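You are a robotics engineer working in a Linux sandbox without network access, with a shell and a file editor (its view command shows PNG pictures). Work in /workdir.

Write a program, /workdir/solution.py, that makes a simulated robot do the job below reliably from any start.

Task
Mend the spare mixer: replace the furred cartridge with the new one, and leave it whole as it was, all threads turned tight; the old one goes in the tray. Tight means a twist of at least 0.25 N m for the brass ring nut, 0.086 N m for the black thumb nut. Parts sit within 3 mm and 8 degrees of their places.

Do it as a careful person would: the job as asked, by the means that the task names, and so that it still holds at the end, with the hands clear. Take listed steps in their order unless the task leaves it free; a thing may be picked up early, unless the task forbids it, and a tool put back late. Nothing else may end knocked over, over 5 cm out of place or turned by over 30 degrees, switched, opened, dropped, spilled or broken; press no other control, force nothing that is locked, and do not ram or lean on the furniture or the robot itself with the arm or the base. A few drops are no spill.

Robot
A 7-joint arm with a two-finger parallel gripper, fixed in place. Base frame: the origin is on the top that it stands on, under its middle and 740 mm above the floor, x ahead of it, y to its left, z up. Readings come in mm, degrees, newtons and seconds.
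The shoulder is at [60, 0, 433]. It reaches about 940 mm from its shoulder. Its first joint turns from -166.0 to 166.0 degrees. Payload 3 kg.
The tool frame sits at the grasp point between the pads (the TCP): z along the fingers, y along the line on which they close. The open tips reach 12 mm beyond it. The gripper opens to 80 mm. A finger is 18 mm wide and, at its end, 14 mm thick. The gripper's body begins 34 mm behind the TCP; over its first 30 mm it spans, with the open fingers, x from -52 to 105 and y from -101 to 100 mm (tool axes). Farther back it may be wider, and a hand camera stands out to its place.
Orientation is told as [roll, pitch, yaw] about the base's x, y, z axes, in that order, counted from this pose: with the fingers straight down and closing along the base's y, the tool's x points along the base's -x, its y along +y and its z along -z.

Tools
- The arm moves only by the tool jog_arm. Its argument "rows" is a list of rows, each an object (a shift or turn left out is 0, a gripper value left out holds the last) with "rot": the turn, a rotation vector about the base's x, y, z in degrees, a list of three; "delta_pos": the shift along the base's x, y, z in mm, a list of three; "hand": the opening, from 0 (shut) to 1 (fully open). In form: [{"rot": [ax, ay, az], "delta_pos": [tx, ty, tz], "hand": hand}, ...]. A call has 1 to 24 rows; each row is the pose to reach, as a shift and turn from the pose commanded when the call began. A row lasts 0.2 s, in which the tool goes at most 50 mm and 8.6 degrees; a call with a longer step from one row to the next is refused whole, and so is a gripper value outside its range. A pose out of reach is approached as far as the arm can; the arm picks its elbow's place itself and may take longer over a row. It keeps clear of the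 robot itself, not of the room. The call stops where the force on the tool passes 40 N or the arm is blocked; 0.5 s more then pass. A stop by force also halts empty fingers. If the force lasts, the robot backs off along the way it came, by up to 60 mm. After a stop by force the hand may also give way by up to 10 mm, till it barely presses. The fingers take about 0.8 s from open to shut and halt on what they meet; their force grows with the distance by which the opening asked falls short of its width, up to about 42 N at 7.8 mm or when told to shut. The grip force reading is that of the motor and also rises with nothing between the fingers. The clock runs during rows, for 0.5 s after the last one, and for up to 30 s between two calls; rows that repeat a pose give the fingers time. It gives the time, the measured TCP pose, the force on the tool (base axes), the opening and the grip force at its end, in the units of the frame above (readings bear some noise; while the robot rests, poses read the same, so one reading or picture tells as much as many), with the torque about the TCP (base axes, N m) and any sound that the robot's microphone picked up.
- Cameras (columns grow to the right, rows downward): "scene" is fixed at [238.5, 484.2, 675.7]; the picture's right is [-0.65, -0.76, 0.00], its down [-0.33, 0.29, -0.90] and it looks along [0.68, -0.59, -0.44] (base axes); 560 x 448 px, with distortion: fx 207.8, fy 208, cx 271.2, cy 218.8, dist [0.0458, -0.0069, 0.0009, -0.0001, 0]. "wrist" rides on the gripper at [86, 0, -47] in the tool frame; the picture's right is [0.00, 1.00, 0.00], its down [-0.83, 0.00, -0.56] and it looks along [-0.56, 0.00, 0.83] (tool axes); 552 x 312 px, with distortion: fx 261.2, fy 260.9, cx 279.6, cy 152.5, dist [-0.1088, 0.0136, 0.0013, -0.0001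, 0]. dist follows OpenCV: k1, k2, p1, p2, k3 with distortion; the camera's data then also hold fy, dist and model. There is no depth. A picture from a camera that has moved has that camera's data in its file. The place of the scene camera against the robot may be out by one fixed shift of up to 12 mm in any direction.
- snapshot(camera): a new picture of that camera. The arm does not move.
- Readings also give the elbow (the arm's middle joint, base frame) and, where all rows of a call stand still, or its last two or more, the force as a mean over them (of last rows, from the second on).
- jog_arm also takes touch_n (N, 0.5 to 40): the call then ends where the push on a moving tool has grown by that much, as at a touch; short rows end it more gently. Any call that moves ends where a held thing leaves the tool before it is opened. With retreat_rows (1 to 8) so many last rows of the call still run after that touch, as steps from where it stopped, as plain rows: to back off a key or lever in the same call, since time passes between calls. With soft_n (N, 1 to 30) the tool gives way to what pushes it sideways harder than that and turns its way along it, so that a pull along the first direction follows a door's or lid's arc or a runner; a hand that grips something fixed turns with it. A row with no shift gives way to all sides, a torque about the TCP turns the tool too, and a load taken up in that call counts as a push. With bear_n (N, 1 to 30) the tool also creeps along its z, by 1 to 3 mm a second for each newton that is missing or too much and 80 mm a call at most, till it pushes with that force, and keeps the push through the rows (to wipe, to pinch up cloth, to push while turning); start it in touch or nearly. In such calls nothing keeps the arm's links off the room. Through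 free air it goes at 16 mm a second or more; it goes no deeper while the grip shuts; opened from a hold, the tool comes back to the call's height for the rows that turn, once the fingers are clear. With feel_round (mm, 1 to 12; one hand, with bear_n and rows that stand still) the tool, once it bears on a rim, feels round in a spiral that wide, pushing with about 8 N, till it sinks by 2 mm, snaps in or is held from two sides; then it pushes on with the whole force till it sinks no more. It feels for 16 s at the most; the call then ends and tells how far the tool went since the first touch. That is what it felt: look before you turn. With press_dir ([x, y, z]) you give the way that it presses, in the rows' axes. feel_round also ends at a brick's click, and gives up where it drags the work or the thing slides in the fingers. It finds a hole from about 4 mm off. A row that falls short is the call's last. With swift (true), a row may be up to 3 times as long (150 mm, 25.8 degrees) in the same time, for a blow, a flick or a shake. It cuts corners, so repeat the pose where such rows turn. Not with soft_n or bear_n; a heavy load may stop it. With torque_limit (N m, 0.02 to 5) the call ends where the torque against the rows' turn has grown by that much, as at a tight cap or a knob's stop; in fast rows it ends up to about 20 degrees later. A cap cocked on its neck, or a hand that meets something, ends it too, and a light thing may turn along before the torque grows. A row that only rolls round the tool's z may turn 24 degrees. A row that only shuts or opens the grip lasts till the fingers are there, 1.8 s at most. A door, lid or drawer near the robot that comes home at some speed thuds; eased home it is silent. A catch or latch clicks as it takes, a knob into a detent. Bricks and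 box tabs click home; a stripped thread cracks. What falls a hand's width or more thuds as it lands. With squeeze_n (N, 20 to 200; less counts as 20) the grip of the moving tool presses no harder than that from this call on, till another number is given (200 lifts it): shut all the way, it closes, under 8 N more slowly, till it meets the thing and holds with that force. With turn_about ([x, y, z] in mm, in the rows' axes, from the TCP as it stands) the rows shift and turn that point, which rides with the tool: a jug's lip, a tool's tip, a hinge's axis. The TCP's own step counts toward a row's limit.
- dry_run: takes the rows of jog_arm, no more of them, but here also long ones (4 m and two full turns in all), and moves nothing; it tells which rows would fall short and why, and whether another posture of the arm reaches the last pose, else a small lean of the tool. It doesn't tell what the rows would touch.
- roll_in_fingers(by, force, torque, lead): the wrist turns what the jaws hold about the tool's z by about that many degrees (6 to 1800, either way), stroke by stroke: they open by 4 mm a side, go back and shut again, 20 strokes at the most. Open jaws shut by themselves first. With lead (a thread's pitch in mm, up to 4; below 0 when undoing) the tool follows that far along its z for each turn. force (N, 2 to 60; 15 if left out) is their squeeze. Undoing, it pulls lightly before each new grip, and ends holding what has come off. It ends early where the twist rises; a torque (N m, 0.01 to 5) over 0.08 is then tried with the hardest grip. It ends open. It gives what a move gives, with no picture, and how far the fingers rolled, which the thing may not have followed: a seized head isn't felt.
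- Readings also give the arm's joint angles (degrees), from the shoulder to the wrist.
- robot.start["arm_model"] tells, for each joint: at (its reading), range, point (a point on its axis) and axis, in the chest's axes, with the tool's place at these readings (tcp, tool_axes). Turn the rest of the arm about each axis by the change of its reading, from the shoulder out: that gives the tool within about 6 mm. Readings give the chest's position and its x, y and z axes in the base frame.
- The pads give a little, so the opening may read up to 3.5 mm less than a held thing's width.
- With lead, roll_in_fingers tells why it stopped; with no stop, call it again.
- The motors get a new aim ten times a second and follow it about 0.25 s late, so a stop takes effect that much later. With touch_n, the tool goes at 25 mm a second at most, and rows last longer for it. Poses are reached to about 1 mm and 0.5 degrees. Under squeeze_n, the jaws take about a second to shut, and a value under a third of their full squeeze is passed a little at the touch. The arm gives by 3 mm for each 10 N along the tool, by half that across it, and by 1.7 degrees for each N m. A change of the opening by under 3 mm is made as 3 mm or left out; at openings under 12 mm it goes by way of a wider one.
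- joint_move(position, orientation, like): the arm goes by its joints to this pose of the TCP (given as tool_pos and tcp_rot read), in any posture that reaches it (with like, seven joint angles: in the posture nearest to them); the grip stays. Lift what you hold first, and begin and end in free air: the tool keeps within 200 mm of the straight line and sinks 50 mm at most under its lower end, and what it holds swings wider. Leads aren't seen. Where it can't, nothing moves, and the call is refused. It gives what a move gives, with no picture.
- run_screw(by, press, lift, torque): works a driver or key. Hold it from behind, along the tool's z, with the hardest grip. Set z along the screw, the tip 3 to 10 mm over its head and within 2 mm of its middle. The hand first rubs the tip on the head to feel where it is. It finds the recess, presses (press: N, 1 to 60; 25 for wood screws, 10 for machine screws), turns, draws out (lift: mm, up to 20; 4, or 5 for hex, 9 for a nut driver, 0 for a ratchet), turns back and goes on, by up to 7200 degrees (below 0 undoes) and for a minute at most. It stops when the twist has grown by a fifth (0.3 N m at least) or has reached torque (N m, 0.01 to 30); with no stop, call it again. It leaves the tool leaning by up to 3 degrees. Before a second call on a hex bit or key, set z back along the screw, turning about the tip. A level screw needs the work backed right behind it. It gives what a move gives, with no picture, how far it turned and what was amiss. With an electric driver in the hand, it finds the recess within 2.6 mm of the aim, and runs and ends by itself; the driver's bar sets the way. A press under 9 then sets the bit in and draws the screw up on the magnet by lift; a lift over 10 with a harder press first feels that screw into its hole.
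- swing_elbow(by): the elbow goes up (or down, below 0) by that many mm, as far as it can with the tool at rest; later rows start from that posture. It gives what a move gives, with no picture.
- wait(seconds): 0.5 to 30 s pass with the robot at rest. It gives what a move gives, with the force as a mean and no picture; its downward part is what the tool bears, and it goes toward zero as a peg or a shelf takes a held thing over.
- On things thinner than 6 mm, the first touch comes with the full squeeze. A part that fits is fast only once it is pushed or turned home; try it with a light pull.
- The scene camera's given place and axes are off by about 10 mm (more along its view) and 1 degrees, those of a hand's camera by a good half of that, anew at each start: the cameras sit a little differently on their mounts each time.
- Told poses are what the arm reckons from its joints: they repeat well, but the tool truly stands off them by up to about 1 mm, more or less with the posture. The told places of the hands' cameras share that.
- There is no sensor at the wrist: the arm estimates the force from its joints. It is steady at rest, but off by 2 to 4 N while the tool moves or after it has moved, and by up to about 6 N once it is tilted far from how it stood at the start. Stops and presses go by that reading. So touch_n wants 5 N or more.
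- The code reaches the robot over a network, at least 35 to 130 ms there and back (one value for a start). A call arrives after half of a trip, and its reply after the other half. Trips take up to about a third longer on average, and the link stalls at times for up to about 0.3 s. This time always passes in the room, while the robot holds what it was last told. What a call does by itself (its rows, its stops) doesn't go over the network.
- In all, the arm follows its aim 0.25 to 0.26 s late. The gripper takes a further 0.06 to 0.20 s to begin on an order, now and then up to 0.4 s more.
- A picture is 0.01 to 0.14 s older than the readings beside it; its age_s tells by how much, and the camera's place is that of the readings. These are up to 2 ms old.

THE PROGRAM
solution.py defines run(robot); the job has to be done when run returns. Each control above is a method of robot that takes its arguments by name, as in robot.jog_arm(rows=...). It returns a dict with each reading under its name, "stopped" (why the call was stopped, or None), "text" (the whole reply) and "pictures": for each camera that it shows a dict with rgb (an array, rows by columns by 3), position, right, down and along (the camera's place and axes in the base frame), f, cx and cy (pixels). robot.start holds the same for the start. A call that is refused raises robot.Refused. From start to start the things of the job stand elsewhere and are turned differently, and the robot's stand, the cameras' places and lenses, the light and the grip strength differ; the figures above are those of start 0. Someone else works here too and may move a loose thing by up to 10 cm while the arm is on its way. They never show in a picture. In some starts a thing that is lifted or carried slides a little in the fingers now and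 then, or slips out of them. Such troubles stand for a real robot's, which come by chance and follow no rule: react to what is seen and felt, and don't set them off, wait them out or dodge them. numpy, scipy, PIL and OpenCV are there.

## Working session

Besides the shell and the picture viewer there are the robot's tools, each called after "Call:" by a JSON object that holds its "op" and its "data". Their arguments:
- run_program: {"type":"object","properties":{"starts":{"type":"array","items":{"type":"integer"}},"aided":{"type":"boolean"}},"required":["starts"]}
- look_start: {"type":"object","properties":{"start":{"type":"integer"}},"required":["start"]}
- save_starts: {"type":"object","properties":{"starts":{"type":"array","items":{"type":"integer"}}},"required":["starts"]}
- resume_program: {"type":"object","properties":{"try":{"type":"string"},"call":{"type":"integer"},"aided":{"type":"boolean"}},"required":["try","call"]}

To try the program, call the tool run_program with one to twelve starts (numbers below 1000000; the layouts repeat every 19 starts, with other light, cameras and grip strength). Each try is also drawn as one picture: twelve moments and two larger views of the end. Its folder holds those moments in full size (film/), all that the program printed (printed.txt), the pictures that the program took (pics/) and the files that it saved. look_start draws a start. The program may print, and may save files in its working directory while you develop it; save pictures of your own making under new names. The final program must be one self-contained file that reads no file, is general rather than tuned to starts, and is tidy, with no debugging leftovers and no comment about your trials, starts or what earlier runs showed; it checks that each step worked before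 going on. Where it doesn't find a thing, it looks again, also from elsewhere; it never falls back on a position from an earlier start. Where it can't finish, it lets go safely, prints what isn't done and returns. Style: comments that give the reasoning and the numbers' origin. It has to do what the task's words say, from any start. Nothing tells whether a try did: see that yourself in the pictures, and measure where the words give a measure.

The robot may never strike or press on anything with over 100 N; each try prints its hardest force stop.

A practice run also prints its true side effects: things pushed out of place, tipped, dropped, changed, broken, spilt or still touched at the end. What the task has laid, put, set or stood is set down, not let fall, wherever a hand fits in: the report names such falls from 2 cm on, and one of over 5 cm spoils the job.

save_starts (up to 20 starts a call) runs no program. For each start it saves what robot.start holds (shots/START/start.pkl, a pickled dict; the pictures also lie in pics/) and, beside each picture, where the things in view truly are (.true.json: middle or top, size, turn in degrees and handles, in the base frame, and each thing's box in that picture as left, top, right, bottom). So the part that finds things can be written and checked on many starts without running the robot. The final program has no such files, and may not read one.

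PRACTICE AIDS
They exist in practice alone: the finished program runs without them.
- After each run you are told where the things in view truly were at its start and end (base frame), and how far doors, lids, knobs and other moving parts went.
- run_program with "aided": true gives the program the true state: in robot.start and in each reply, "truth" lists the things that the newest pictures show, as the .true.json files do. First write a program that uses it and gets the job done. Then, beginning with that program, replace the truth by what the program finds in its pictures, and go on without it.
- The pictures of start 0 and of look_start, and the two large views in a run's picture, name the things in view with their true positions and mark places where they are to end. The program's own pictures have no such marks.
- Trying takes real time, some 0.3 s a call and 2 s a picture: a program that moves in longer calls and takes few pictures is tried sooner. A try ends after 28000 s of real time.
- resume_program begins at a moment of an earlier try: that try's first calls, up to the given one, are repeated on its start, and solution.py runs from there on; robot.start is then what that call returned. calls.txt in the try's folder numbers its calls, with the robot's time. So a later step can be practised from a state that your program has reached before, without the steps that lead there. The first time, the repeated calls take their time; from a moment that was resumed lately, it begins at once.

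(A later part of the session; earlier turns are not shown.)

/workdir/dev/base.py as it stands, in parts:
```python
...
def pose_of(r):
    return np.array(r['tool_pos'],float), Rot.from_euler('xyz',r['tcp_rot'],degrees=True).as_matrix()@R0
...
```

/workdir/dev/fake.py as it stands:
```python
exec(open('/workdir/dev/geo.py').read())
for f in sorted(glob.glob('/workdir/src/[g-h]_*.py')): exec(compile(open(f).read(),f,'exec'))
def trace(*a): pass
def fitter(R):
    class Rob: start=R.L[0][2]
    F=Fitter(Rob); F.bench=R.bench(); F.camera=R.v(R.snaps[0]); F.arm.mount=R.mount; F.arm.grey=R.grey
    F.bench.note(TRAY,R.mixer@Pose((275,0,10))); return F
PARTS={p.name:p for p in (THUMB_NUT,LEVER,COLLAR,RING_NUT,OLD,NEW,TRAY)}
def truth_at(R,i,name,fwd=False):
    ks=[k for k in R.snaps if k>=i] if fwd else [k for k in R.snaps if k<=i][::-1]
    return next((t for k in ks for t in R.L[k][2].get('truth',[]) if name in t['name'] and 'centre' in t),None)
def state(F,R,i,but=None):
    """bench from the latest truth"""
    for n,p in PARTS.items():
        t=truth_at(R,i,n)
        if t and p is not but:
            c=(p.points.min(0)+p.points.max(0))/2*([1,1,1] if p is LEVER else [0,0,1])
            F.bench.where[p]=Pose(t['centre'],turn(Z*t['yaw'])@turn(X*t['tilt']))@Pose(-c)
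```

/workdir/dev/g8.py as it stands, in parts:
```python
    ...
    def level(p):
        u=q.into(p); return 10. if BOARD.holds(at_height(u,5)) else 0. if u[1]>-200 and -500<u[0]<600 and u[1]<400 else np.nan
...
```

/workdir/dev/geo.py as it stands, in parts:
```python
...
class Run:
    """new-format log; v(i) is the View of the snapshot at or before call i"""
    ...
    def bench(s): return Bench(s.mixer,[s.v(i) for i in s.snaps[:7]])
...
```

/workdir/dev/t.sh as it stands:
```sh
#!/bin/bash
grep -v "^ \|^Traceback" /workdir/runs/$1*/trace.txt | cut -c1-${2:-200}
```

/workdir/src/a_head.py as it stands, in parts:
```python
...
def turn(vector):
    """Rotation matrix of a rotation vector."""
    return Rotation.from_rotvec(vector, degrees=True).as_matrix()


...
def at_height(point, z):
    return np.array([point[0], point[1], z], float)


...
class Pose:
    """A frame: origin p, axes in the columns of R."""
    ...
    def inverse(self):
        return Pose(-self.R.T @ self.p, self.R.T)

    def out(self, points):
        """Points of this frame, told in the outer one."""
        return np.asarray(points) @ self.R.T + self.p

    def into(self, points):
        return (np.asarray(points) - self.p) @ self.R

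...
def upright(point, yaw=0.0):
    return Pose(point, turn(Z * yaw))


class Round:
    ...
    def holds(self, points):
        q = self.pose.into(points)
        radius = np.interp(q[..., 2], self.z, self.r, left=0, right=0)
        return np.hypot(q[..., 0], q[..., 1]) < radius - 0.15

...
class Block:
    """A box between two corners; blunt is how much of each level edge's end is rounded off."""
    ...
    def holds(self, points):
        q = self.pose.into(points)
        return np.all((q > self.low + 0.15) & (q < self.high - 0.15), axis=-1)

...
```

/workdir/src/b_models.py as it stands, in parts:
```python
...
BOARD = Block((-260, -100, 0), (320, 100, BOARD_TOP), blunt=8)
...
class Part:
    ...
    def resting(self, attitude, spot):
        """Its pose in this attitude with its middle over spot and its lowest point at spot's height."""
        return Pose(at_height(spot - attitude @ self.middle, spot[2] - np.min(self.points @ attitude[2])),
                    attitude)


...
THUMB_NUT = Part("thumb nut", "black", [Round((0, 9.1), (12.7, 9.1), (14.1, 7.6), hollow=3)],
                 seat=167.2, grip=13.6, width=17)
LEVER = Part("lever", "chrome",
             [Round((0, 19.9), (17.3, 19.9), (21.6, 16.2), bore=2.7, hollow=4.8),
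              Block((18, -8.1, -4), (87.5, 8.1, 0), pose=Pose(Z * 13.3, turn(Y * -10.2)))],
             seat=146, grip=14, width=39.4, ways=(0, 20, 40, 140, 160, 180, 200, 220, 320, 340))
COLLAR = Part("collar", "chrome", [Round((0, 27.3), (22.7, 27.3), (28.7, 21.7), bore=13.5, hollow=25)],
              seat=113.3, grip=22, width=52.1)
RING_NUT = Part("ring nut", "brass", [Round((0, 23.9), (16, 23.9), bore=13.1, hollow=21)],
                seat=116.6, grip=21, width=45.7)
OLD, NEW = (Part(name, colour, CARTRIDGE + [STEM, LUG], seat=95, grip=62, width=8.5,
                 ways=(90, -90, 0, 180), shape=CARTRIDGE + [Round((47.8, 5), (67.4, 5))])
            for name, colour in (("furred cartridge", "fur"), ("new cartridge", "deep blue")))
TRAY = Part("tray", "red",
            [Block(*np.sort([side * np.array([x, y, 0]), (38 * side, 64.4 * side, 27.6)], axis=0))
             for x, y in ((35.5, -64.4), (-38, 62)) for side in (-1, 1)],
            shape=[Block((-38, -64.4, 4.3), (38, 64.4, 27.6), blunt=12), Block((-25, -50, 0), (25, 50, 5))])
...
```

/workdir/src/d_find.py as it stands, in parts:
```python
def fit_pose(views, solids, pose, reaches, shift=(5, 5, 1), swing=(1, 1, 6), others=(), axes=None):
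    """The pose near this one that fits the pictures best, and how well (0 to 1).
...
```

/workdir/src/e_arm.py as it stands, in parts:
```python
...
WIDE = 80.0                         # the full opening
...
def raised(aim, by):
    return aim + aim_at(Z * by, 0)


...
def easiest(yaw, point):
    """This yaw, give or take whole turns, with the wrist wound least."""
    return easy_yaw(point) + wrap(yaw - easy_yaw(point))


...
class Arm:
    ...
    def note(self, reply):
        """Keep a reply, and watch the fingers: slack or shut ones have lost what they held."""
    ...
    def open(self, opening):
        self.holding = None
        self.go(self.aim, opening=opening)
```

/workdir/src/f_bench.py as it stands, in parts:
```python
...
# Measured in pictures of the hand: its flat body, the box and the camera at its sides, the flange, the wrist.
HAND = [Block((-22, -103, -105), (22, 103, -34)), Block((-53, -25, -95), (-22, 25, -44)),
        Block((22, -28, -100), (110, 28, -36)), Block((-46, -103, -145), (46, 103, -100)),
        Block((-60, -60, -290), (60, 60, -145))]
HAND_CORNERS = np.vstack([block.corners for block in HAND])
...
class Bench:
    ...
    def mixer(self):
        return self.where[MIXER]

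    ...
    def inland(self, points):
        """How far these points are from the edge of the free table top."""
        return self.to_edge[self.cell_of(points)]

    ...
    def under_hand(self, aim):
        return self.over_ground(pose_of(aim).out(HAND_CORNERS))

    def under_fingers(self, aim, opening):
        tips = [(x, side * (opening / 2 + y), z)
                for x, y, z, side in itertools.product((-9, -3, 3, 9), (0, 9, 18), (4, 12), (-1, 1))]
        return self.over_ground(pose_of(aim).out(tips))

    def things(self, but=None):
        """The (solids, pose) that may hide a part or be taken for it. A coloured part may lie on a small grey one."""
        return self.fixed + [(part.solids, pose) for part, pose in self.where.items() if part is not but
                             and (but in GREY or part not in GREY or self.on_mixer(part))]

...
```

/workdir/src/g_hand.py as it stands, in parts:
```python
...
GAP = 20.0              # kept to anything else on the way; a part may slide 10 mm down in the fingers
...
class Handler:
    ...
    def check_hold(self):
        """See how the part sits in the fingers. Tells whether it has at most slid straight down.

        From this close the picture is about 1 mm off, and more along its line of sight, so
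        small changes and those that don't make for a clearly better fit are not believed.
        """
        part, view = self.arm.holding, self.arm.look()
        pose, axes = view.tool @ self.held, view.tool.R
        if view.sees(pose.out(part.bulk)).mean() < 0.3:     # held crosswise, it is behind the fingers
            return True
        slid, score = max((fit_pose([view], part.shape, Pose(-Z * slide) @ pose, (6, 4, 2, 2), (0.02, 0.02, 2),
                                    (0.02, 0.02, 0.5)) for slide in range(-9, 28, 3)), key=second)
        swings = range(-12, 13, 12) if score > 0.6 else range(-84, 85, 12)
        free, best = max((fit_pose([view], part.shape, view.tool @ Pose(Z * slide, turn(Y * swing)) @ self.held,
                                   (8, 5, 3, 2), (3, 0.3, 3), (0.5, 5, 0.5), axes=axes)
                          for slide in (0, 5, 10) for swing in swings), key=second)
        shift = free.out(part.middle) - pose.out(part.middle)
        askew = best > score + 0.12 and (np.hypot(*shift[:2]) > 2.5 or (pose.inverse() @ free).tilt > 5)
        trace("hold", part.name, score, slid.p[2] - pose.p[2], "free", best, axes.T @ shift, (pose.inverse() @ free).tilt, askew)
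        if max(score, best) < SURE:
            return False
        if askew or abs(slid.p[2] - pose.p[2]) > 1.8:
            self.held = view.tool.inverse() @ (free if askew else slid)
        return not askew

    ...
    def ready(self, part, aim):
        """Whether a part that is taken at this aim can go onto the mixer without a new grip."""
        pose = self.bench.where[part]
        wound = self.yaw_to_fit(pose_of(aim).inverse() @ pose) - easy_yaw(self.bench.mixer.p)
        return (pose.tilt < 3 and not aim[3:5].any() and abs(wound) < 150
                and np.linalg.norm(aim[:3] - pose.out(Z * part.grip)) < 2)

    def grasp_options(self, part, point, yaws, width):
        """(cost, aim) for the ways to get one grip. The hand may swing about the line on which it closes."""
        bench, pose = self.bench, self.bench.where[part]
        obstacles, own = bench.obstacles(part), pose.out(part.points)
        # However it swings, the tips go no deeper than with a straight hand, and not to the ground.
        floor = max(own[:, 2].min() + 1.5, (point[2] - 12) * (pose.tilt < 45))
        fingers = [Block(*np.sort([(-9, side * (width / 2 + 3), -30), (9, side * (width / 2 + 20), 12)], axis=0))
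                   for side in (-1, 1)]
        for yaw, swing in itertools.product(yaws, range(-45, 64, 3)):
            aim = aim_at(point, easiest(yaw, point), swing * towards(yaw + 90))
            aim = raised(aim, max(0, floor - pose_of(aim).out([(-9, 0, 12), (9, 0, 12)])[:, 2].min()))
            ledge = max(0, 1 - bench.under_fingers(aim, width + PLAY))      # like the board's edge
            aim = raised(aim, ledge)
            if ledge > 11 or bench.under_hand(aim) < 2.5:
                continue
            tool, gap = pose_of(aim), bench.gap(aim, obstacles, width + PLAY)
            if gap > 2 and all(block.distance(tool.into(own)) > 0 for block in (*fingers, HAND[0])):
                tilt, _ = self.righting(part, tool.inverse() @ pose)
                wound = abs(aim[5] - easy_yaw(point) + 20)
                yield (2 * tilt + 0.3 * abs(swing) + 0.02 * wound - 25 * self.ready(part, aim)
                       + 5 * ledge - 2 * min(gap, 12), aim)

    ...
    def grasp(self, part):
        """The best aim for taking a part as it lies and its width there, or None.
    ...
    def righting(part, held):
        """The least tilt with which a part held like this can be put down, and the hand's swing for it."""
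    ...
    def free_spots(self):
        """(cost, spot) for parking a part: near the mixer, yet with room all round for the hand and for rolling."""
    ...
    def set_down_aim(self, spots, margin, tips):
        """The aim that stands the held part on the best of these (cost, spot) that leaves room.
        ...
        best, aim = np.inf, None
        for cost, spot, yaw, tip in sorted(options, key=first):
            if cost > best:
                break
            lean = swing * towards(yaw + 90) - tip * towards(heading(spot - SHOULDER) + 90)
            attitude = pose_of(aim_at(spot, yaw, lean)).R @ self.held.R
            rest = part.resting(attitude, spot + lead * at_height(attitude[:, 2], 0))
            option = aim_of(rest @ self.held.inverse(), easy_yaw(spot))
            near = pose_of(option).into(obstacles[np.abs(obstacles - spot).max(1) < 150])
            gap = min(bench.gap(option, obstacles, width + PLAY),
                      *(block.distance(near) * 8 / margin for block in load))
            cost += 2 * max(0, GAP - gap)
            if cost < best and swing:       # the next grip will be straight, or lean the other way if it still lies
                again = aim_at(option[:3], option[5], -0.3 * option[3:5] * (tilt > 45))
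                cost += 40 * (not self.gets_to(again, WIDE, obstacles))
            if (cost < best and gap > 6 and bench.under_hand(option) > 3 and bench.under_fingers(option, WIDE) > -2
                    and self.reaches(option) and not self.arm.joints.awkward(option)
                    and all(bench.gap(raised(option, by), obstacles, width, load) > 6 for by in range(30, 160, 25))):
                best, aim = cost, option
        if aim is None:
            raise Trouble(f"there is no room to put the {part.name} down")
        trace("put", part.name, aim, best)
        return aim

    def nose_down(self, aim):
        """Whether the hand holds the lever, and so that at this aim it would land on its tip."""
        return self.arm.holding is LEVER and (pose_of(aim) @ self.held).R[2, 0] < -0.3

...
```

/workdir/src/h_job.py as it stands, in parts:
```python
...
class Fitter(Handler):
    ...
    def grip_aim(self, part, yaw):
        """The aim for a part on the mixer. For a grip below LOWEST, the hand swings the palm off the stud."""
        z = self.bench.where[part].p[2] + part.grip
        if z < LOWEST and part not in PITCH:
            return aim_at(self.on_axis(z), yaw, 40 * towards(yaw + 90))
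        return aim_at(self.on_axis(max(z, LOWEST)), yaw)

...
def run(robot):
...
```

```bash
cd /workdir && ls -la runs/*/log.pkl | awk '{print $9}' | sed 's/runs.//;s/.log.pkl//' | tr '\n' ' '; cat > dev/k9.py <<'E'
"""planning chain: random rest pose -> grasp -> set_down_aim -> ... till ready"""
exec(open('/workdir/dev/fake.py').read())
from multiprocessing import Pool
import time
def chain(F,part):
    B=F.bench; log=''
    for k in range(12):
        g=F.grasp(part)
        if not g: return log+'G'
        aim,w=g
        if F.ready(part,aim): return log+'.'
        F.held=pose_of(aim).inverse()@B.where[part]; F.arm.holding,F.arm.width=part,w; F.arm.aim=aim
        try: a=F.set_down_aim(F.free_spots(),8,(0,))
        except (Trouble,Setback): return log+f'R{np.round(F.righting(part,F.held))}{F.held.p.round()}'
        finally: nose=F.nose_down(a) if 'a' in dir() else 0; F.arm.holding=None
        pose=pose_of(a)@F.held; m=pose.out(part.middle); t=pose.tilt
        if nose or t<45 or abs(F.held.R[1,2])>.8: A=turn(Z*pose.yaw)
        else:
            h=np.cross(pose.R[:,2],Z); A=turn(h*((t+45)%90-45)/max(np.linalg.norm(h),1e-9))@pose.R
        log+=f'{t:.0f}>'
        B.note(part,part.resting(A,at_height(m,B.level(m))))
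    return log+'L'
def one(run):
    R=Run(run); F=fitter(R); B=F.bench; rng=np.random.default_rng(int(run[9:])); out=[]
    t=truth_at(R,R.snaps[0],'new'); B.note(NEW,upright(at_height(np.array(t['centre']),B.level(np.array(t['centre']))),0))
    order=[THUMB_NUT,LEVER,COLLAR,RING_NUT]
    for p in order:
        aim=F.grip_aim(p,easiest(B.mixer.yaw,B.mixer.p)); F.held=pose_of(aim).inverse()@B.where[p]; F.arm.holding,F.arm.width=p,p.width
        B.note(p,pose_of(F.set_down_aim(F.free_spots(),8,(0,)))@F.held); F.arm.holding=None
    B.note(OLD,B.where[TRAY]@Pose(4*Z))
    for part in (NEW,RING_NUT,COLLAR,LEVER,THUMB_NUT):
        keep=B.where[part]; res=[]
        def hit(pose): return any(s.holds(pl.into(pose.out(part.points)+.3*Z)).any() for S,pl in B.things(part)+[([BOARD],B.board)] for s in S)
        t0=time.time()
        while len(res)<4:
            p=R.mixer.out(rng.uniform([-160,-130,0],[200,160,0])); tilt=90 if part is NEW else 180 if part is LEVER else (90,180)[len(res)%2]
            pose=part.resting(turn(Z*rng.uniform(0,360))@turn(X*tilt),at_height(p,np.nan_to_num(B.level(p))))
            if hit(pose) or B.inland(p)<20: continue
            B.note(part,pose)
            c=chain(F,part)
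            if c!='G': res.append(c)
        out.append(f'  {part.name} {time.time()-t0:.0f}s '+' '.join(res)); B.note(part,keep)
    return run+'\n'+'\n'.join(out)
if __name__=='__main__':
    for s in Pool(2).imap(one,sys.argv[1:]): print(s,flush=True)
E
```

```text
002_start3 003_start3 004_start3 005_start3 006_start3 007_start3 008_start3 009_start3 010_start3 011_start3 012_start19 012_start20 012_start21 012_start23 012_start24 012_start25 012_start28 012_start29 012_start30 012_start31 013_start20 013_start3 014_start20 014_start3 014_start30 015_start38 015_start39 015_start40 015_start41 015_start44 015_start45 015_start46 015_start47 015_start48 015_start49 017_start44 017_start47 018_start47 018_start50 018_start51 018_start52 018_start54 018_start56 018_start57 018_start58 018_start62 019_start50 019_start55 019_start57 019_start59 019_start63 019_start64 019_start65 019_start67 020_start68 020_start69 020_start70 020_start71 020_start72 020_start73 020_start74 020_start75 020_start76 020_start77 020_start78 020_start79 021_start81 021_start84 021_start85 021_start91 022_start103 022_start92 022_start93 022_start94 022_start96 022_start99 023_start107 023_start92 023_start99 024_start111 024_start115 024_start94 024_start96 025_start120 025_start121 025_start123 025_start124 025_start125 025_start126 025_start127 025_start128 027_start129 027_start130 027_start131 027_start132 027_start133 027_start135 027_start136 027_start137 027_start138 027_start139 027_start140 028_start142 028_start143 028_start144 028_start145 028_start146 028_start148 028_start149 028_start151 036_start153 036_start154 036_start155 036_start159 036_start162 
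```

```bash
cd /workdir && export OMP_NUM_THREADS=1 OPENBLAS_NUM_THREADS=1 && time timeout 570 python dev/k9.py 025_start126 027_start129 027_start130 027_start133 027_start135 027_start136 2>&1 | cut -c1-260
```

```text
025_start126
  new cartridge 17s 0>. 18>. 90>15>. 0>.
  ring nut 23s 90>31>. 91>24>. 32>. 94>25>.
  collar 27s 90>18>. 90>7>. 51>18>. 90>28>.
  lever 116s 86>63>63>63>63>63>63>63>63>63>63>63>L 104>60>60>60>60>60>60>60>60>60>60>60>L 66>. 98>60>60>60>60>60>60>60>60>60>60>60>L
  thumb nut 7s 90>. 108>35>. 39>. 123>42>.
027_start129
  new cartridge 15s 36>. 30>. 27>. 6>.
  ring nut 37s R[ 4. 44.][-6. -0.  5.] 94>22>. 32>. 97>R[11. 46.][-7. -0.  4.]
  collar 19s 14>. 103>45>28>. 42>. 90>18>.
  lever 8s 73>. 84>. 84>. 73>.
  thumb nut 32s 45>. 110>42>. 90>R[16. 44.][-2.  0. 10.] 110>36>.
027_start130
  new cartridge 18s 31>. 90>12>. 30>. 0>.
  ring nut 28s 39>. 95>25>. 39>. 98>52>R[ 11. -22.][4. 0. 7.]
  collar 12s 25>. 103>28>. 90>. 111>25>.
  lever 59s 96>. 73>. 109>1>. 112>60>60>60>60>60>60>60>60>60>60>60>L
  thumb nut 33s 21>. 110>26>. 90>. R[104. -22.][-1.  0.  1.]
027_start133
  new cartridge 30s 12>. 6>. 6>. 27>.
  ring nut 56s 90>R[ 11. -22.][ 4. -0.  7.] 94>38>. 31>. 95>31>.
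  collar 25s 25>. 111>32>. 90>. 90>25>.
  lever 79s 91>60>60>60>60>60>60>60>60>60>60>60>L 103>63>63>63>63>63>63>63>63>63>63>63>L 66>0>. 98>60>60>60>60>60>60>60>60>60>60>60>L
  thumb nut 34s 39>. 116>36>. 26>. 138>110>26>.
027_start135
  new cartridge 14s 18>. 90>0>. 6>. 9>.
  ring nut 42s 27>. 98>25>. 90>28>. 98>25>.
  collar 27s 45>25>. 91>22>. 90>. 91>22>.
  lever 80s 81>. 98>63>63>63>63>63>63>63>63>63>63>63>L 87>. 104>63>63>63>63>63>63>63>63>63>63>63>L
  thumb nut 29s 34>. 113>29>. 90>. 100>19>.
real	9m30.009s
user	0m0.299s
sys	0m0.034s
```

```bash
cd /workdir && for d in runs/02[2-9]_* runs/03[0-7]_*; do if [ -f $d/trace.txt ] && grep -q "lever has slipped" $d/trace.txt; then echo -n "$(basename $d): "; grep -E "examine lever|pick lever|put lever|nudge lever|SETBACK.*lever|TROUBLE" $d/trace.txt | awk '{ if($3=="examine"){t=$(NF-1)} else if($3=="pick"){printf "pick(%d) ", t} else if($3=="put"){printf "put(%d) ", sqrt($8*$8+$9*$9)} else if ($3=="nudge") printf "nudge "; else printf "%s ", substr($3,1,3)}'; echo; fi; done
```

```text
022_start93: put(0) SET pick(1) put(2) pick(1) 
022_start94: put(0) SET TRO 
022_start95: put(0) SET pick(3) put(2) pick(3) 
022_start97: put(0) pick(0) SET pick(0) 
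023_start102: put(0) pick(0) SET pick(173) put(57) pick(0) 
023_start104: put(0) SET put(2) TRO 
023_start105: put(0) SET pick(175) put(72) pick(0) 
023_start108: put(0) SET pick(0) put(0) pick(0) 
023_start109: put(0) SET pick(174) put(71) SET pick(0) put(0) pick(0) 
023_start94: put(0) SET TRO 
023_start96: put(0) SET TRO 
024_start104: put(0) SET pick(2) put(1) pick(2) SET pick(0) 
024_start107: put(0) pick(0) SET pick(179) SET pick(174) SET pick(174) SET pick(174) SET pick(174) SET TRO 
024_start112: put(0) SET pick(172) SET pick(166) put(72) put(72) pick(166) put(0) pick(0) 
024_start114: put(0) SET pick(0) SET pick(0) put(0) pick(0) TRO 
024_start116: put(0) SET TRO 
024_start94: put(0) SET nudge nudge pick(26) SET pick(27) SET pick(27) SET pick(27) SET pick(27) SET TRO 
028_start146: put(0) SET TRO 
028_start147: put(0) SET pick(174) put(72) pick(0) 
028_start148: put(0) SET TRO 
028_start149: put(0) SET TRO 
028_start150: put(0) SET pick(1) put(2) TRO 
034_start146: put(0) SET pick(179) put(26) pick(24) put(30) pick(174) put(71) pick(0) 
035_start151: put(0) pick(0) SET pick(0) SET pick(0) SET pick(0) 
036_start157: put(0) pick(0) SET pick(0) 
036_start158: put(0) SET pick(175) put(54) put(52) pick(167) put(59) pick(0) 
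036_start161: put(0) pick(0) SET pick(0) 
036_start164: put(0) pick(0) SET pick(0) TRO 
```

```bash
cd /workdir && cat > /tmp/e1.py <<'E'
import sys; sys.path.insert(0,'/workdir/dev'); from ed import ed
ed('g','''        free, best = max((fit_pose([view], part.shape, view.tool @ Pose(Z * slide, turn(Y * swing)) @ self.held,
                                   (8, 5, 3, 2), (3, 0.3, 3), (0.5, 5, 0.5), axes=axes)
                          for slide in (0, 5, 10) for swing in swings), key=second)
''','''        fits = (fit_pose([view], part.shape, view.tool @ Pose(Z * slide, turn(Y * swing)) @ self.held,
                         (8, 5, 3, 2), (3, 0.3, 3), (0.5, 5, 0.5), axes=axes)
                for slide in (0, 5, 10) for swing in swings)
        free, best = max(fits, key=lambda fit: fit[1] - PALM.holds(view.tool.into(fit[0].out(part.points))).any())
''',
'''(*fingers, HAND[0])''','''(*fingers, PALM)''',
'''            near = pose_of(option).into(''','''            drop = max(0, -bench.under_fingers(option, WIDE))       # where the fingertips land first
            option = raised(option, drop)
            near = pose_of(option).into(''',
'''            cost += 2 * max(0, GAP - gap)
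''','''            cost += 2 * max(0, GAP - gap) + 5 * drop
''',
'''bench.under_hand(option) > 3 and bench.under_fingers(option, WIDE) > -2
''','''drop < 9 and bench.under_hand(option) > 3
''')
ed('f','''HAND = [Block((-22, -103, -105), (22, 103, -34)), Block((-53, -25, -95), (-22, 25, -44)),
        Block((22, -28, -100), (110, 28, -36)), Block((-46, -103, -145), (46, 103, -100)),
        Block((-60, -60, -290), (60, 60, -145))]''','''PALM = Block((-22, -103, -105), (22, 103, -34))
HAND = [PALM, Block((-53, -25, -95), (-22, 25, -44)), Block((22, -28, -100), (110, 28, -36)),
        Block((-46, -103, -145), (46, 103, -100)), Block((-60, -60, -290), (60, 60, -145))]''')
E
python /tmp/e1.py; sed -i 's/for part in (NEW,RING_NUT,COLLAR,LEVER,THUMB_NUT):/for part in (RING_NUT,THUMB_NUT):/' dev/k9.py; export OMP_NUM_THREADS=1 OPENBLAS_NUM_THREADS=1 && time timeout 570 python dev/k9.py 025_start126 027_start129 027_start130 027_start133 027_start135 027_start136 027_start137 027_start138 027_start139 027_start140 2>&1 | cut -c1-260; cat src/a_head.py
```

```text
025_start126
  ring nut 21s 90>. 95>25>. 42>. 101>32>.
  thumb nut 29s 90>16>. 94>35>. 90>16>. 104>35>.
027_start129
  ring nut 24s 14>. 118>11>. 39>. 94>11>.
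  thumb nut 18s 90>. 126>16>. 36>. 97>39>.
027_start130
  ring nut 12s 39>. 94>25>. 90>. 105>31>.
  thumb nut 30s 29>. 104>45>. 33>. 110>45>.
027_start133
  ring nut 24s 90>. 108>32>. 90>. 95>31>.
  thumb nut 24s 90>. 118>42>. 20>. 110>42>.
027_start135
  ring nut 33s 90>. 94>25>. 52>28>. 101>25>.
  thumb nut 24s 90>16>. 114>35>. 90>16>. 104>32>.
027_start136
  ring nut 35s 38>. 90>29>. 3>. 118>38>.
  thumb nut 43s 90>39>. 114>39>. 90>31>. 104>29>.
027_start137
  ring nut 21s 90>. 97>28>. 90>. 105>32>.
  thumb nut 26s 90>32>. 120>32>. 39>. 117>36>.
027_start138
  ring nut 28s 90>. 95>28>. 91>90>31>. 101>24>.
  thumb nut 24s 16>. 100>32>. 36>. 110>42>.
027_start139
  ring nut 50s 49>46>46>46>46>46>46>46>46>46>46>46>L 101>28>. 39>. 115>22>.
  thumb nut 20s 17>. 104>35>. 90>. 130>35>.
027_start140
  ring nut 30s 45>38>. 91>38>. 90>. 94>22>.
  thumb nut 22s 36>. 111>42>. 25>. 112>29>.
"""Replace the cartridge of a single-lever mixer.

The mixer is taken apart from the top (thumb nut, lever, collar, ring nut), the
furred cartridge goes into the tray, and it is built up again round the new one
as its leaflet says: red lug in notch, collar clicks on, lever over spout.

Things are found by fitting the edges of simple solid models to the pictures of
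the hand camera. Lengths are in mm, angles in degrees, forces in N.
"""
import contextlib
import copy
import itertools
import operator

import cv2
import numpy as np
from scipy import ndimage
from scipy.sparse.csgraph import dijkstra
from scipy.spatial.distance import cdist
from scipy.spatial.transform import Rotation

X, Y, Z = np.eye(3)
SHOULDER = np.array([60.0, 0, 433])
first, second = operator.itemgetter(0), operator.itemgetter(1)


class Trouble(Exception):
    """The job can't be finished."""


class Setback(Exception):
    """A step went wrong, but may be tried again."""


# ------------------------------------------------------------------ geometry

def turn(vector):
    """Rotation matrix of a rotation vector."""
    return Rotation.from_rotvec(vector, degrees=True).as_matrix()


def turn_vector(matrix):
    return Rotation.from_matrix(matrix).as_rotvec(degrees=True)


def wrap(angle):
    return (angle + 180) % 360 - 180


def heading(vector):
    return float(np.degrees(np.arctan2(vector[1], vector[0])))


def towards(angle):
    return np.array([np.cos(np.radians(angle)), np.sin(np.radians(angle)), 0.0])


def circle(radius):
    return radius * np.array([towards(angle) for angle in range(0, 360, 30)])


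def at_height(point, z):
    return np.array([point[0], point[1], z], float)


def apart(a, b):
    """Distance between two points as seen from above."""
    return float(np.hypot(a[0] - b[0], a[1] - b[1]))


class Pose:
    """A frame: origin p, axes in the columns of R."""

    def __init__(self, p=(0, 0, 0), R=None):
        self.p = np.array(p, float)
        self.R = np.eye(3) if R is None else np.array(R, float)

    def __matmul__(self, other):
        return Pose(self.p + self.R @ other.p, self.R @ other.R)

    def inverse(self):
        return Pose(-self.R.T @ self.p, self.R.T)

    def out(self, points):
        """Points of this frame, told in the outer one."""
        return np.asarray(points) @ self.R.T + self.p

    def into(self, points):
        return (np.asarray(points) - self.p) @ self.R

    @property
    def yaw(self):
        return heading(self.R[:, 0])

    @property
    def tilt(self):
        return float(np.degrees(np.arccos(np.clip(self.R[2, 2], -1, 1))))


def upright(point, yaw=0.0):
    return Pose(point, turn(Z * yaw))


class Round:
    """A turned solid about z, given by its (height, radius) corners from foot to top.

    bore and hollow are the radii of the holes in its top face and its foot face.
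    """

    def __init__(self, *corners, bore=0.0, hollow=0.0, pose=None):
        self.z, self.r = np.array(corners, float).T
        self.rims = [(z, r) for z, r in (*corners, (self.z[-1], bore), (self.z[0], hollow)) if r]
        self.pose = pose or Pose()

    def holds(self, points):
        q = self.pose.into(points)
        radius = np.interp(q[..., 2], self.z, self.r, left=0, right=0)
        return np.hypot(q[..., 0], q[..., 1]) < radius - 0.15

    def hides(self, points, eye):
        r = self.r.max()
        enter, leave = Block((-r, -r, self.z[0]), (r, r, self.z[-1]), pose=self.pose).passage(points, eye)
        hidden = enter < leave
        if hidden.any():
            shares = np.linspace(enter[hidden], leave[hidden], 20)[..., None]
            hidden[hidden] = self.holds(points[hidden] + shares * (eye - points[hidden])).any(0)
        return hidden

    def edges(self, eye, pitch):
        """Points on its rims and on its outline as seen from eye, and their directions."""
        eye = self.pose.into(eye)
        points, ways = [], []
        for z, r in self.rims:
            a = np.linspace(0, 2 * np.pi, max(6, int(2 * np.pi * r / pitch)), endpoint=False)
            points.append(np.c_[r * np.cos(a), r * np.sin(a), np.full(len(a), z)])
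            ways.append(np.c_[-np.sin(a), np.cos(a), np.zeros(len(a))])
        for z0, z1, r0, r1 in zip(self.z, self.z[1:], self.r, self.r[1:]):
            if z1 - z0 < 2:
                continue
            # The line of sight grazes a cone where it touches the cone's circle at eye level.
            graze = (r0 + (r1 - r0) * (eye[2] - z0) / (z1 - z0)) / max(np.hypot(*eye[:2]), 1e-6)
            if abs(graze) < 1:
                for side in (-1, 1):
                    way = towards(heading(eye) + side * np.degrees(np.arccos(graze)))
                    line, along = points_along(r0 * way + z0 * Z, r1 * way + z1 * Z, pitch)
                    points.append(line)
                    ways.append(along)
        return self.pose.out(np.vstack(points)), np.vstack(ways) @ self.pose.R.T


class Block:
    """A box between two corners; blunt is how much of each level edge's end is rounded off."""

    def __init__(self, low, high, blunt=0.0, pose=None):
        self.low, self.high = np.array(low, float), np.array(high, float)
        self.blunt = blunt
        self.pose = pose or Pose()

    def holds(self, points):
        q = self.pose.into(points)
        return np.all((q > self.low + 0.15) & (q < self.high - 0.15), axis=-1)

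    def passage(self, points, eye):
        """After what share of the way from each point to the eye that way enters and leaves it."""
        a, b = self.pose.into(points), self.pose.into(eye)
        low, high = ((side - a) / (b - a + 1e-9) for side in (self.low + 0.15, self.high - 0.15))
        return np.minimum(low, high).max(-1, initial=0), np.maximum(low, high).min(-1, initial=1)

    def hides(self, points, eye):
        return np.less(*self.passage(points, eye))

    def distance(self, points):
        """How far the nearest of these points is from it."""
        q = self.pose.into(points)
        outside = np.maximum(np.maximum(self.low - q, q - self.high), 0)
        return np.sqrt(np.einsum("ij,ij->i", outside, outside).min(initial=1e6))

    @property
    def corners(self):
        return self.pose.out(np.where(list(np.ndindex(2, 2, 2)), self.high, self.low))

    def edges(self, eye, pitch):
        lines = []
        for axis in range(2 if self.blunt else 3):
            for corner in np.ndindex(2, 2, 2):
                if not corner[axis]:
                    a = np.where(corner, self.high, self.low)
                    b = a.copy()
                    a[axis], b[axis] = self.low[axis] + self.blunt, self.high[axis] - self.blunt
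                    lines.append(points_along(a, b, pitch))
        points, ways = (np.vstack(part) for part in zip(*lines))
        return self.pose.out(points), ways @ self.pose.R.T


def points_along(a, b, pitch):
    length = np.linalg.norm(b - a)
    n = max(1, int(length / pitch))
    return a + np.outer((np.arange(n) + 0.5) / n, b - a), np.tile((b - a) / length, (n, 1))
real	4m55.615s
user	9m27.688s
sys	0m1.395s
```

```bash
cd /workdir; dev/t.sh 036_start154 190 | grep -v -E "felt|pull|press" | tail -24; echo; dev/t.sh 036_start163 190 | grep -v -E "felt|pull|press|ground" | tail -52
```

```text
180 321s ground 0.70 0.80 0.42 0.67
180 321s examine tray [0.95 0.77] [238.0 743.5 10.0] 0.00 90.05
183 327s confirm mixer 0.76 1 [0.09 -0.41 -0.00] -0.08
189 335s grip furred cartridge 8.60 [0.15 0.84 0.50 -0.30 -0.20 -0.06]
191 339s put furred cartridge [238.2 744.0 76.6 0.00 0.00 180.0] 2.62
191 339s INJECT furred cartridge
192 340s SETBACK the furred cartridge has slipped out of the fingers
198 346s confirm mixer 0.75 1 [-0.31 -0.62 -0.00] -0.29
202 352s confirm mixer 0.63 1 [-0.64 -0.19 0.00] 0.28
203 352s seated furred cartridge 0.40 (1 1) [-1.86 -1.03 3.79] 7.16 -2.66
206 367s sight furred cartridge ()
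209 371s sight furred cartridge ()
212 378s sight furred cartridge ((0.40 [291.1 437.3 34.5] 0.33) (0.38 [280.3 416.2 51.7] 90.26) (0.30 [273.4 450.4 64.0] 109.77))
215 384s sight furred cartridge ()
218 388s sight furred cartridge ((0.37 [222.6 414.1 39.5] 110.79) (0.30 [249.6 398.6 10.1] 0.63))
221 392s sight furred cartridge ()
224 396s sight furred cartridge ((0.60 [359.1 514.9 29.7] 110.31) (0.53 [308.2 506.3 39.5] 109.89) (0.46 [302.0 512.6 27.2] 90.09))
227 402s sight furred cartridge ()
229 407s sight furred cartridge ()
231 410s sight furred cartridge ()
233 414s sight furred cartridge ()
236 419s sight furred cartridge ((0.18 [269.6 463.1 64.1] 110.00) (0.17 [281.6 418.8 50.3] 65.20) (0.13 [409.5 398.1 29.3] 109.83))
236 419s TROUBLE the furred cartridge is nowhere to be seen
237 423s END cpu 63.42

463 881s examine collar [0.17 0.00] [601.3 590.8 31.2] 87.18 -43.26
465 887s sight collar ((0.40 [634.9 619.2 28.2] 179.55) (0.40 [613.8 637.2 25.8] 87.10) (0.38 [621.4 611.4 14.6] 34.42))
465 887s examine collar [0.22 0.00 0.15] [599.5 589.5 29.7] 86.90 -42.61
467 893s sight collar ((0.38 [408.0 275.1 50.1] 34.76) (0.35 [440.1 313.6 61.7] 89.83) (0.31 [451.2 338.5 70.7] 139.06))
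469 900s sight collar ((0.43 [305.4 424.5 35.2] 137.54) (0.42 [315.1 420.9 46.0] 139.87) (0.35 [332.3 402.7 38.2] 89.86))
469 900s examine collar [0.47] [308.8 420.1 37.0] 141.93 -57.26
473 908s sight collar ((0.41 [309.0 551.8 36.0] 140.21) (0.40 [311.2 555.2 27.6] 90.31) (0.37 [320.9 571.1 28.7] 179.62))
473 908s examine collar [0.32 0.00] [324.0 405.9 28.6] 86.46 -43.79
475 917s sight collar ((0.47 [374.0 324.1 70.1] 141.72) (0.36 [319.7 357.0 47.2] 37.76) (0.30 [427.4 438.8 37.4] 89.91))
475 917s examine collar [0.31 0.00 0.21] [322.6 405.0 24.5] 86.42 -44.16
478 929s sight collar ((0.48 [321.1 374.7 61.9] 84.94) (0.37 [251.3 624.6 27.5] 90.44) (0.37 [283.0 603.1 15.8] 35.16))
482 941s sight collar ((0.13 [400.6 223.2 0.55] 0.57) (0.11 [405.2 232.2 29.5] 179.78) (0.06 [409.5 262.5 63.6] 179.94))
485 950s sight collar ((0.44 [396.2 320.5 61.9] 90.79) (0.18 [399.4 285.6 70.2] 139.90) (0.16 [403.9 291.2 63.2] 179.63))
485 950s examine collar [0.33] [396.0 321.2 62.2] 91.65 -45.62
488 956s sight collar ((0.54 [234.7 169.8 36.6] 91.53) (0.46 [262.1 186.8 61.9] 91.30) (0.36 [274.5 201.0 70.3] 141.53))
488 956s examine collar [0.00 0.43] [277.6 166.3 63.6] 92.97 129.35
491 967s sight collar ((0.63 [268.5 239.9 61.6] 89.50) (0.36 [302.6 333.4 62.2] 90.86) (0.33 [287.2 335.2 69.2] 141.02))
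491 967s examine collar [0.00 0.09 0.00] [276.7 163.9 73.3] 133.42 139.35
494 977s sight collar ((0.68 [272.2 236.5 61.9] 90.49) (0.49 [316.6 331.3 62.4] 90.67) (0.44 [295.5 339.8 50.6] 34.88))
498 987s sight collar ((0.50 [382.9 203.1 35.9] 139.73) (0.40 [332.0 213.4 70.9] 140.03) (0.37 [291.5 325.0 70.0] 140.06))
498 987s examine collar [0.19] [385.6 202.5 39.9] 137.26 129.73
501 996s sight collar ((0.35 [206.5 302.4 25.0] 34.67) (0.34 [232.7 277.2 50.2] 35.83) (0.32 [231.1 296.5 69.7] 140.54))
501 996s examine collar [0.19 0.00] [382.2 200.0 40.5] 139.37 120.12
504 1004s sight collar ((0.59 [311.6 30.6 36.0] 139.54) (0.52 [333.4 65.3 25.4] 36.43) (0.43 [339.7 51.4 27.3] 90.30))
504 1004s examine collar [0.00 0.00 0.62] [329.4 28.2 13.3] 37.69 1.17
508 1017s sight collar ((0.45 [316.7 -10.1 27.0] 90.83) (0.40 [395.3 188.7 38.7] 91.44) (0.38 [416.4 193.7 15.8] 34.57))
508 1017s examine collar [0.00 0.00 0.09 0.28] [303.6 3.61 42.4] 139.71 -16.27
512 1027s sight collar ((0.47 [486.9 293.6 26.0] 36.87) (0.46 [502.3 276.2 35.3] 139.50) (0.44 [494.4 283.8 45.2] 138.74))
512 1027s examine collar [0.54] [493.6 283.3 45.5] 140.21 126.21
515 1035s sight collar ((0.35 [459.0 209.8 39.5] 140.52) (0.34 [449.9 220.8 27.6] 89.47) (0.32 [534.8 417.1 29.0] 179.57))
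515 1035s examine collar [0.51 0.00] [496.4 279.3 42.9] 140.28 123.72
519 1044s sight collar ((0.43 [407.6 291.7 70.5] 140.33) (0.39 [402.3 281.7 47.2] 36.21) (0.31 [407.7 281.5 60.8] 89.80))
519 1044s examine collar [0.56 0.00 0.00] [497.4 281.3 43.9] 139.47 123.18
522 1053s sight collar ((0.42 [390.1 89.7 15.4] 34.66) (0.40 [401.0 90.6 29.2] 179.86) (0.38 [398.5 127.9 25.1] 33.48))
522 1053s examine collar [0.39 0.00 0.00 0.00] [497.1 278.0 49.3] 141.21 119.73
525 1062s sight collar ((0.61 [177.2 370.9 27.1] 91.47) (0.49 [466.8 218.3 27.4] 89.76) (0.43 [182.8 349.7 36.0] 139.75))
529 1072s sight collar ((0.40 [265.9 231.1 61.9] 89.87) (0.36 [258.6 230.8 64.1] 178.99) (0.17 [255.0 225.7 50.6] 34.46))
531 1078s sight collar ((0.57 [382.8 348.4 50.8] 31.42) (0.48 [78.3 375.1 15.6] 34.63) (0.45 [73.8 375.2 35.8] 140.54))
531 1078s examine collar [0.52] [68.4 368.1 28.7] 180.00 -123.16
534 1088s sight collar ()
534 1088s examine collar [0.36 0.00] [60.2 366.3 7.60] 35.11 -178.43
537 1096s sight collar ((0.41 [347.8 335.0 70.7] 141.08) (0.38 [240.7 413.5 35.7] 140.33) (0.37 [246.8 416.1 -2.19] 0.10))
537 1096s examine collar [0.33 0.00 0.02] [60.1 366.1 7.76] 35.35 -178.24
542 1113s sight collar ((0.42 [503.3 261.5 17.6] 34.36) (0.40 [497.3 268.0 32.0] 140.64) (0.35 [493.1 268.9 26.4] 89.70))
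545 1122s sight collar ((0.44 [431.3 327.5 24.5] 34.86) (0.33 [444.1 343.8 45.5] 139.91))
545 1122s examine collar [0.46] [431.1 327.1 24.6] 35.08 -135.11
548 1129s sight collar ((0.19 [379.7 265.4 71.0] 139.35) (0.06 [411.9 255.5 52.8] 34.37))
548 1129s examine collar [0.56 0.00] [443.1 344.6 45.5] 137.91 -123.01
553 1141s sight collar ((0.56 [602.3 410.6 28.9] 36.26) (0.54 [622.8 413.7 15.1] 36.22) (0.50 [608.3 411.4 25.0] 36.39))
553 1141s examine collar [0.00 0.00 0.51] [602.1 410.6 29.0] 37.04 142.50
553 1141s TROUBLE the collar is nowhere to be seen
556 1149s END cpu 263.79
```

View /workdir/runs/036_start163/film.png

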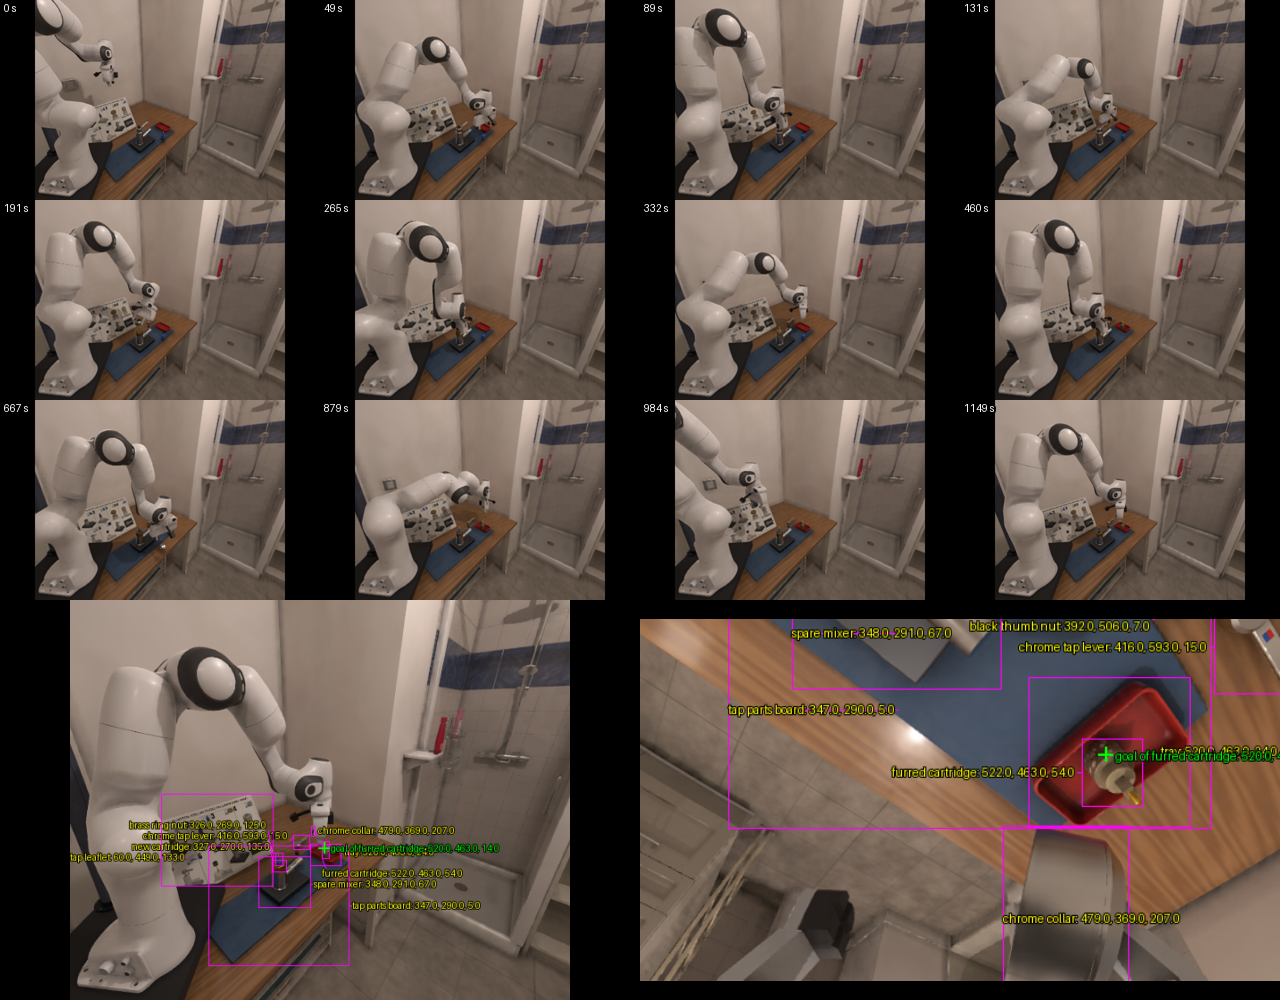

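```bash
cd /workdir && dev/t.sh 036_start163 190 | grep -v -E "felt|pull|press|sight" | awk '/INJECT collar/{p=1} p' | head -48; cat > /tmp/r2.py <<'E'
exec(open('/workdir/dev/fake.py').read())
R=Run('036_start154')
print(truth_at(R,203,'furred'))
cv2.imwrite('/workdir/v/b.png',np.hstack([R.L[i][2]['pictures']['wrist']['rgb'] for i in (199,203)])[...,::-1])
E
python /tmp/r2.py
```

```text
312 548s INJECT collar
313 553s SETBACK the collar has slipped out of the fingers
319 560s confirm mixer 0.67 1 [0.14 -0.01 -0.00] -0.80
323 564s confirm mixer 0.71 1 [0.29 -0.71 -0.00] -0.37
324 564s seated collar 0.49 (1 0.40) [7.38 -7.55 66.3] 57.50 0.60
330 604s ground 0.75 0.76 0.42 178.82
330 604s examine collar [0.79] [226.6 423.3 28.7] 180.00 0.05
335 618s ground 0.64 0.73 0.42 178.58
335 618s examine collar [0.78 0.72] [227.5 421.5 28.7] 180.00 -0.01
335 618s pick collar [227.5 421.5 33.7 0.01 27.0 180.0] 52.10
339 626s confirm collar 0.82 0.53 [0.21 0.33 0.00] 0.00
341 627s confirm collar 0.78 0.40 [0.20 -0.38 0.00] 0.00
345 632s grip collar 52.80 [0.40 0.48 0.20 0.04 -0.30 -0.09]
346 634s put collar [506.6 224.7 29.3 -15.6 57.9 15.1] 59.90
351 649s hold collar 0.80 -0.37 free 0.84 [-0.42 0.02 0.47] 1.11 False
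352 655s down collar [-0.10 -0.19 -0.16 0.17 0.05 -0.11] 0.60 [501.5 223.2 28.6]
357 662s ground 0.91 0.90 0.42 90.19
357 662s examine collar [0.89] [502.9 219.6 27.3] 90.00 -75.17
360 668s ground 0.76 0.80 0.42 90.00
360 668s examine collar [0.89 0.72] [502.9 219.8 27.3] 90.00 -74.24
360 668s pick collar [489.1 215.9 27.3 4.89 -17.3 15.8] 52.10
363 677s confirm collar 0.89 1 [0.06 -0.12 0.00] 0.00
365 678s confirm collar 0.89 1 [0.23 -0.12 0.00] 0.00
371 686s SETBACK the fingers met something over the collar
378 695s ground 0.84 0.90 0.42 90.62
378 695s examine collar [0.91] [503.6 219.7 27.3] 90.00 -75.10
381 702s ground 0.70 0.74 0.42 90.79
381 702s examine collar [0.91 0.58] [503.5 219.7 27.3] 90.00 -75.07
381 702s pick collar [489.6 216.0 27.3 4.64 -17.4 194.9] 52.10
385 710s confirm collar 0.73 1 [-0.72 -0.69 0.00] 0.00
387 711s confirm collar 0.75 1 [-0.28 0.19 0.00] 0.00
393 718s SETBACK the fingers met something over the collar
400 728s ground 0.72 0.79 0.42 88.65
400 728s examine collar [0.82] [502.9 219.6 27.3] 90.00 106.00
404 739s ground 0.71 0.71 0.42 90.11
404 739s examine collar [0.82 0.75] [503.2 219.3 27.3] 90.00 -74.66
404 739s pick collar [489.3 215.5 27.3 0.00 0.00 105.3] 28.80
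409 753s confirm collar 0.87 1 [0.24 0.22 0.00] 0.00
411 754s confirm collar 0.82 1 [-0.33 -0.07 0.00] 0.00
414 759s SETBACK the fingers missed the collar
425 781s ground 0.28 0.46 0.50 34.85
425 781s examine collar [0.46] [443.3 323.6 15.1] 34.85 -120.12
428 789s ground 0.13 0.24 0.50 141.19
428 789s examine collar [0.48 0.00] [456.8 338.5 39.1] 141.19 -140.31
432 801s ground 0.36 0.40 0.50 93.22
432 801s examine collar [0.00 0.00 0.55] [607.0 401.2 23.2] 93.22 -0.67
458 870s ground 0.45 0.46 0.42 90.35
458 870s examine collar [0.49] [577.5 596.4 27.3] 90.00 -78.23
{'name': 'furred cartridge', 'centre': [260.0, 463.0, 148.0], 'size': [38.0, 35.0, 80.0], 'yaw': 76.0, 'tilt': 55, 'foot_top_z': [107.0, 190.0]}
```

```bash
cd /workdir && sed -n '360,375p;385,395p;408,420p' runs/036_start163/calls.txt; cat runs/036_start163/printed.txt; grep -h "met something" runs/0[23]*/trace.txt | awk '{$1="";$2="";print}' | sort | uniq -c; grep -l "met something over the collar" runs/0[23]*/trace.txt; grep -h "pick collar" runs/0[23]*/trace.txt | grep " 27.3 \| 37.3 "
```

```text
360 668.2 s snapshot
361 676.1 s jog_arm
362 677.1 s jog_arm
363 677.1 s snapshot
364 678.0 s jog_arm
365 678.0 s snapshot
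366 679.3 s jog_arm
367 680.3 s jog_arm
368 681.3 s jog_arm
369 682.3 s jog_arm
370 683.7 s jog_arm
371 685.5 s jog_arm
372 686.2 s jog_arm
373 687.6 s jog_arm
374 689.0 s jog_arm
375 692.5 s jog_arm
385 710.4 s snapshot
386 711.2 s jog_arm
387 711.4 s snapshot
388 712.7 s jog_arm
389 713.6 s jog_arm
390 714.8 s jog_arm
391 715.8 s jog_arm
392 716.8 s jog_arm
393 717.7 s jog_arm
394 718.5 s jog_arm
395 719.9 s jog_arm
408 752.7 s jog_arm
409 752.8 s snapshot
410 753.6 s jog_arm
411 753.7 s snapshot
412 755.0 s jog_arm
413 757.2 s jog_arm
414 758.7 s jog_arm
415 759.9 s jog_arm
416 761.3 s jog_arm
417 762.7 s jog_arm
418 768.7 s jog_arm
419 769.7 s jog_arm
420 771.2 s joint_move
Setback: the ring nut has slipped out of the fingers.
Setback: the collar has slipped out of the fingers.
Setback: the fingers met something over the collar.
Setback: the fingers met something over the collar.
Setback: the fingers missed the collar.
Stopped, since the collar is nowhere to be seen. Not done: collar fitted, lever fitted, thumb nut fitted
556 1149s END cpu 263.79
      2   SETBACK the fingers met something over the collar
      4   SETBACK the fingers met something over the lever
      1   SETBACK the fingers met something over the new cartridge
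runs/036_start163/trace.txt
389 721s pick collar [634.1 278.7 37.3 -11.2 -9.9 -48.5] 52.10
313 571s pick collar [168.4 305.4 27.3 -12.0 20.8 210.0] 52.10
442 901s pick collar [620.1 267.8 37.3 -11.7 -13.6 -40.7] 52.10
507 992s pick collar [397.8 344.3 27.3 -31.7 51.0 31.9] 52.10
564 1102s pick collar [180.0 641.3 37.3 2.75 11.7 166.8] 52.10
439 789s pick collar [392.4 339.8 27.3 12.4 -13.1 43.4] 52.10
517 1020s pick collar [200.1 592.4 37.3 3.95 -17.6 12.7] 52.10
360 668s pick collar [489.1 215.9 27.3 4.89 -17.3 15.8] 52.10
381 702s pick collar [489.6 216.0 27.3 4.64 -17.4 194.9] 52.10
404 739s pick collar [489.3 215.5 27.3 0.00 0.00 105.3] 28.80
```

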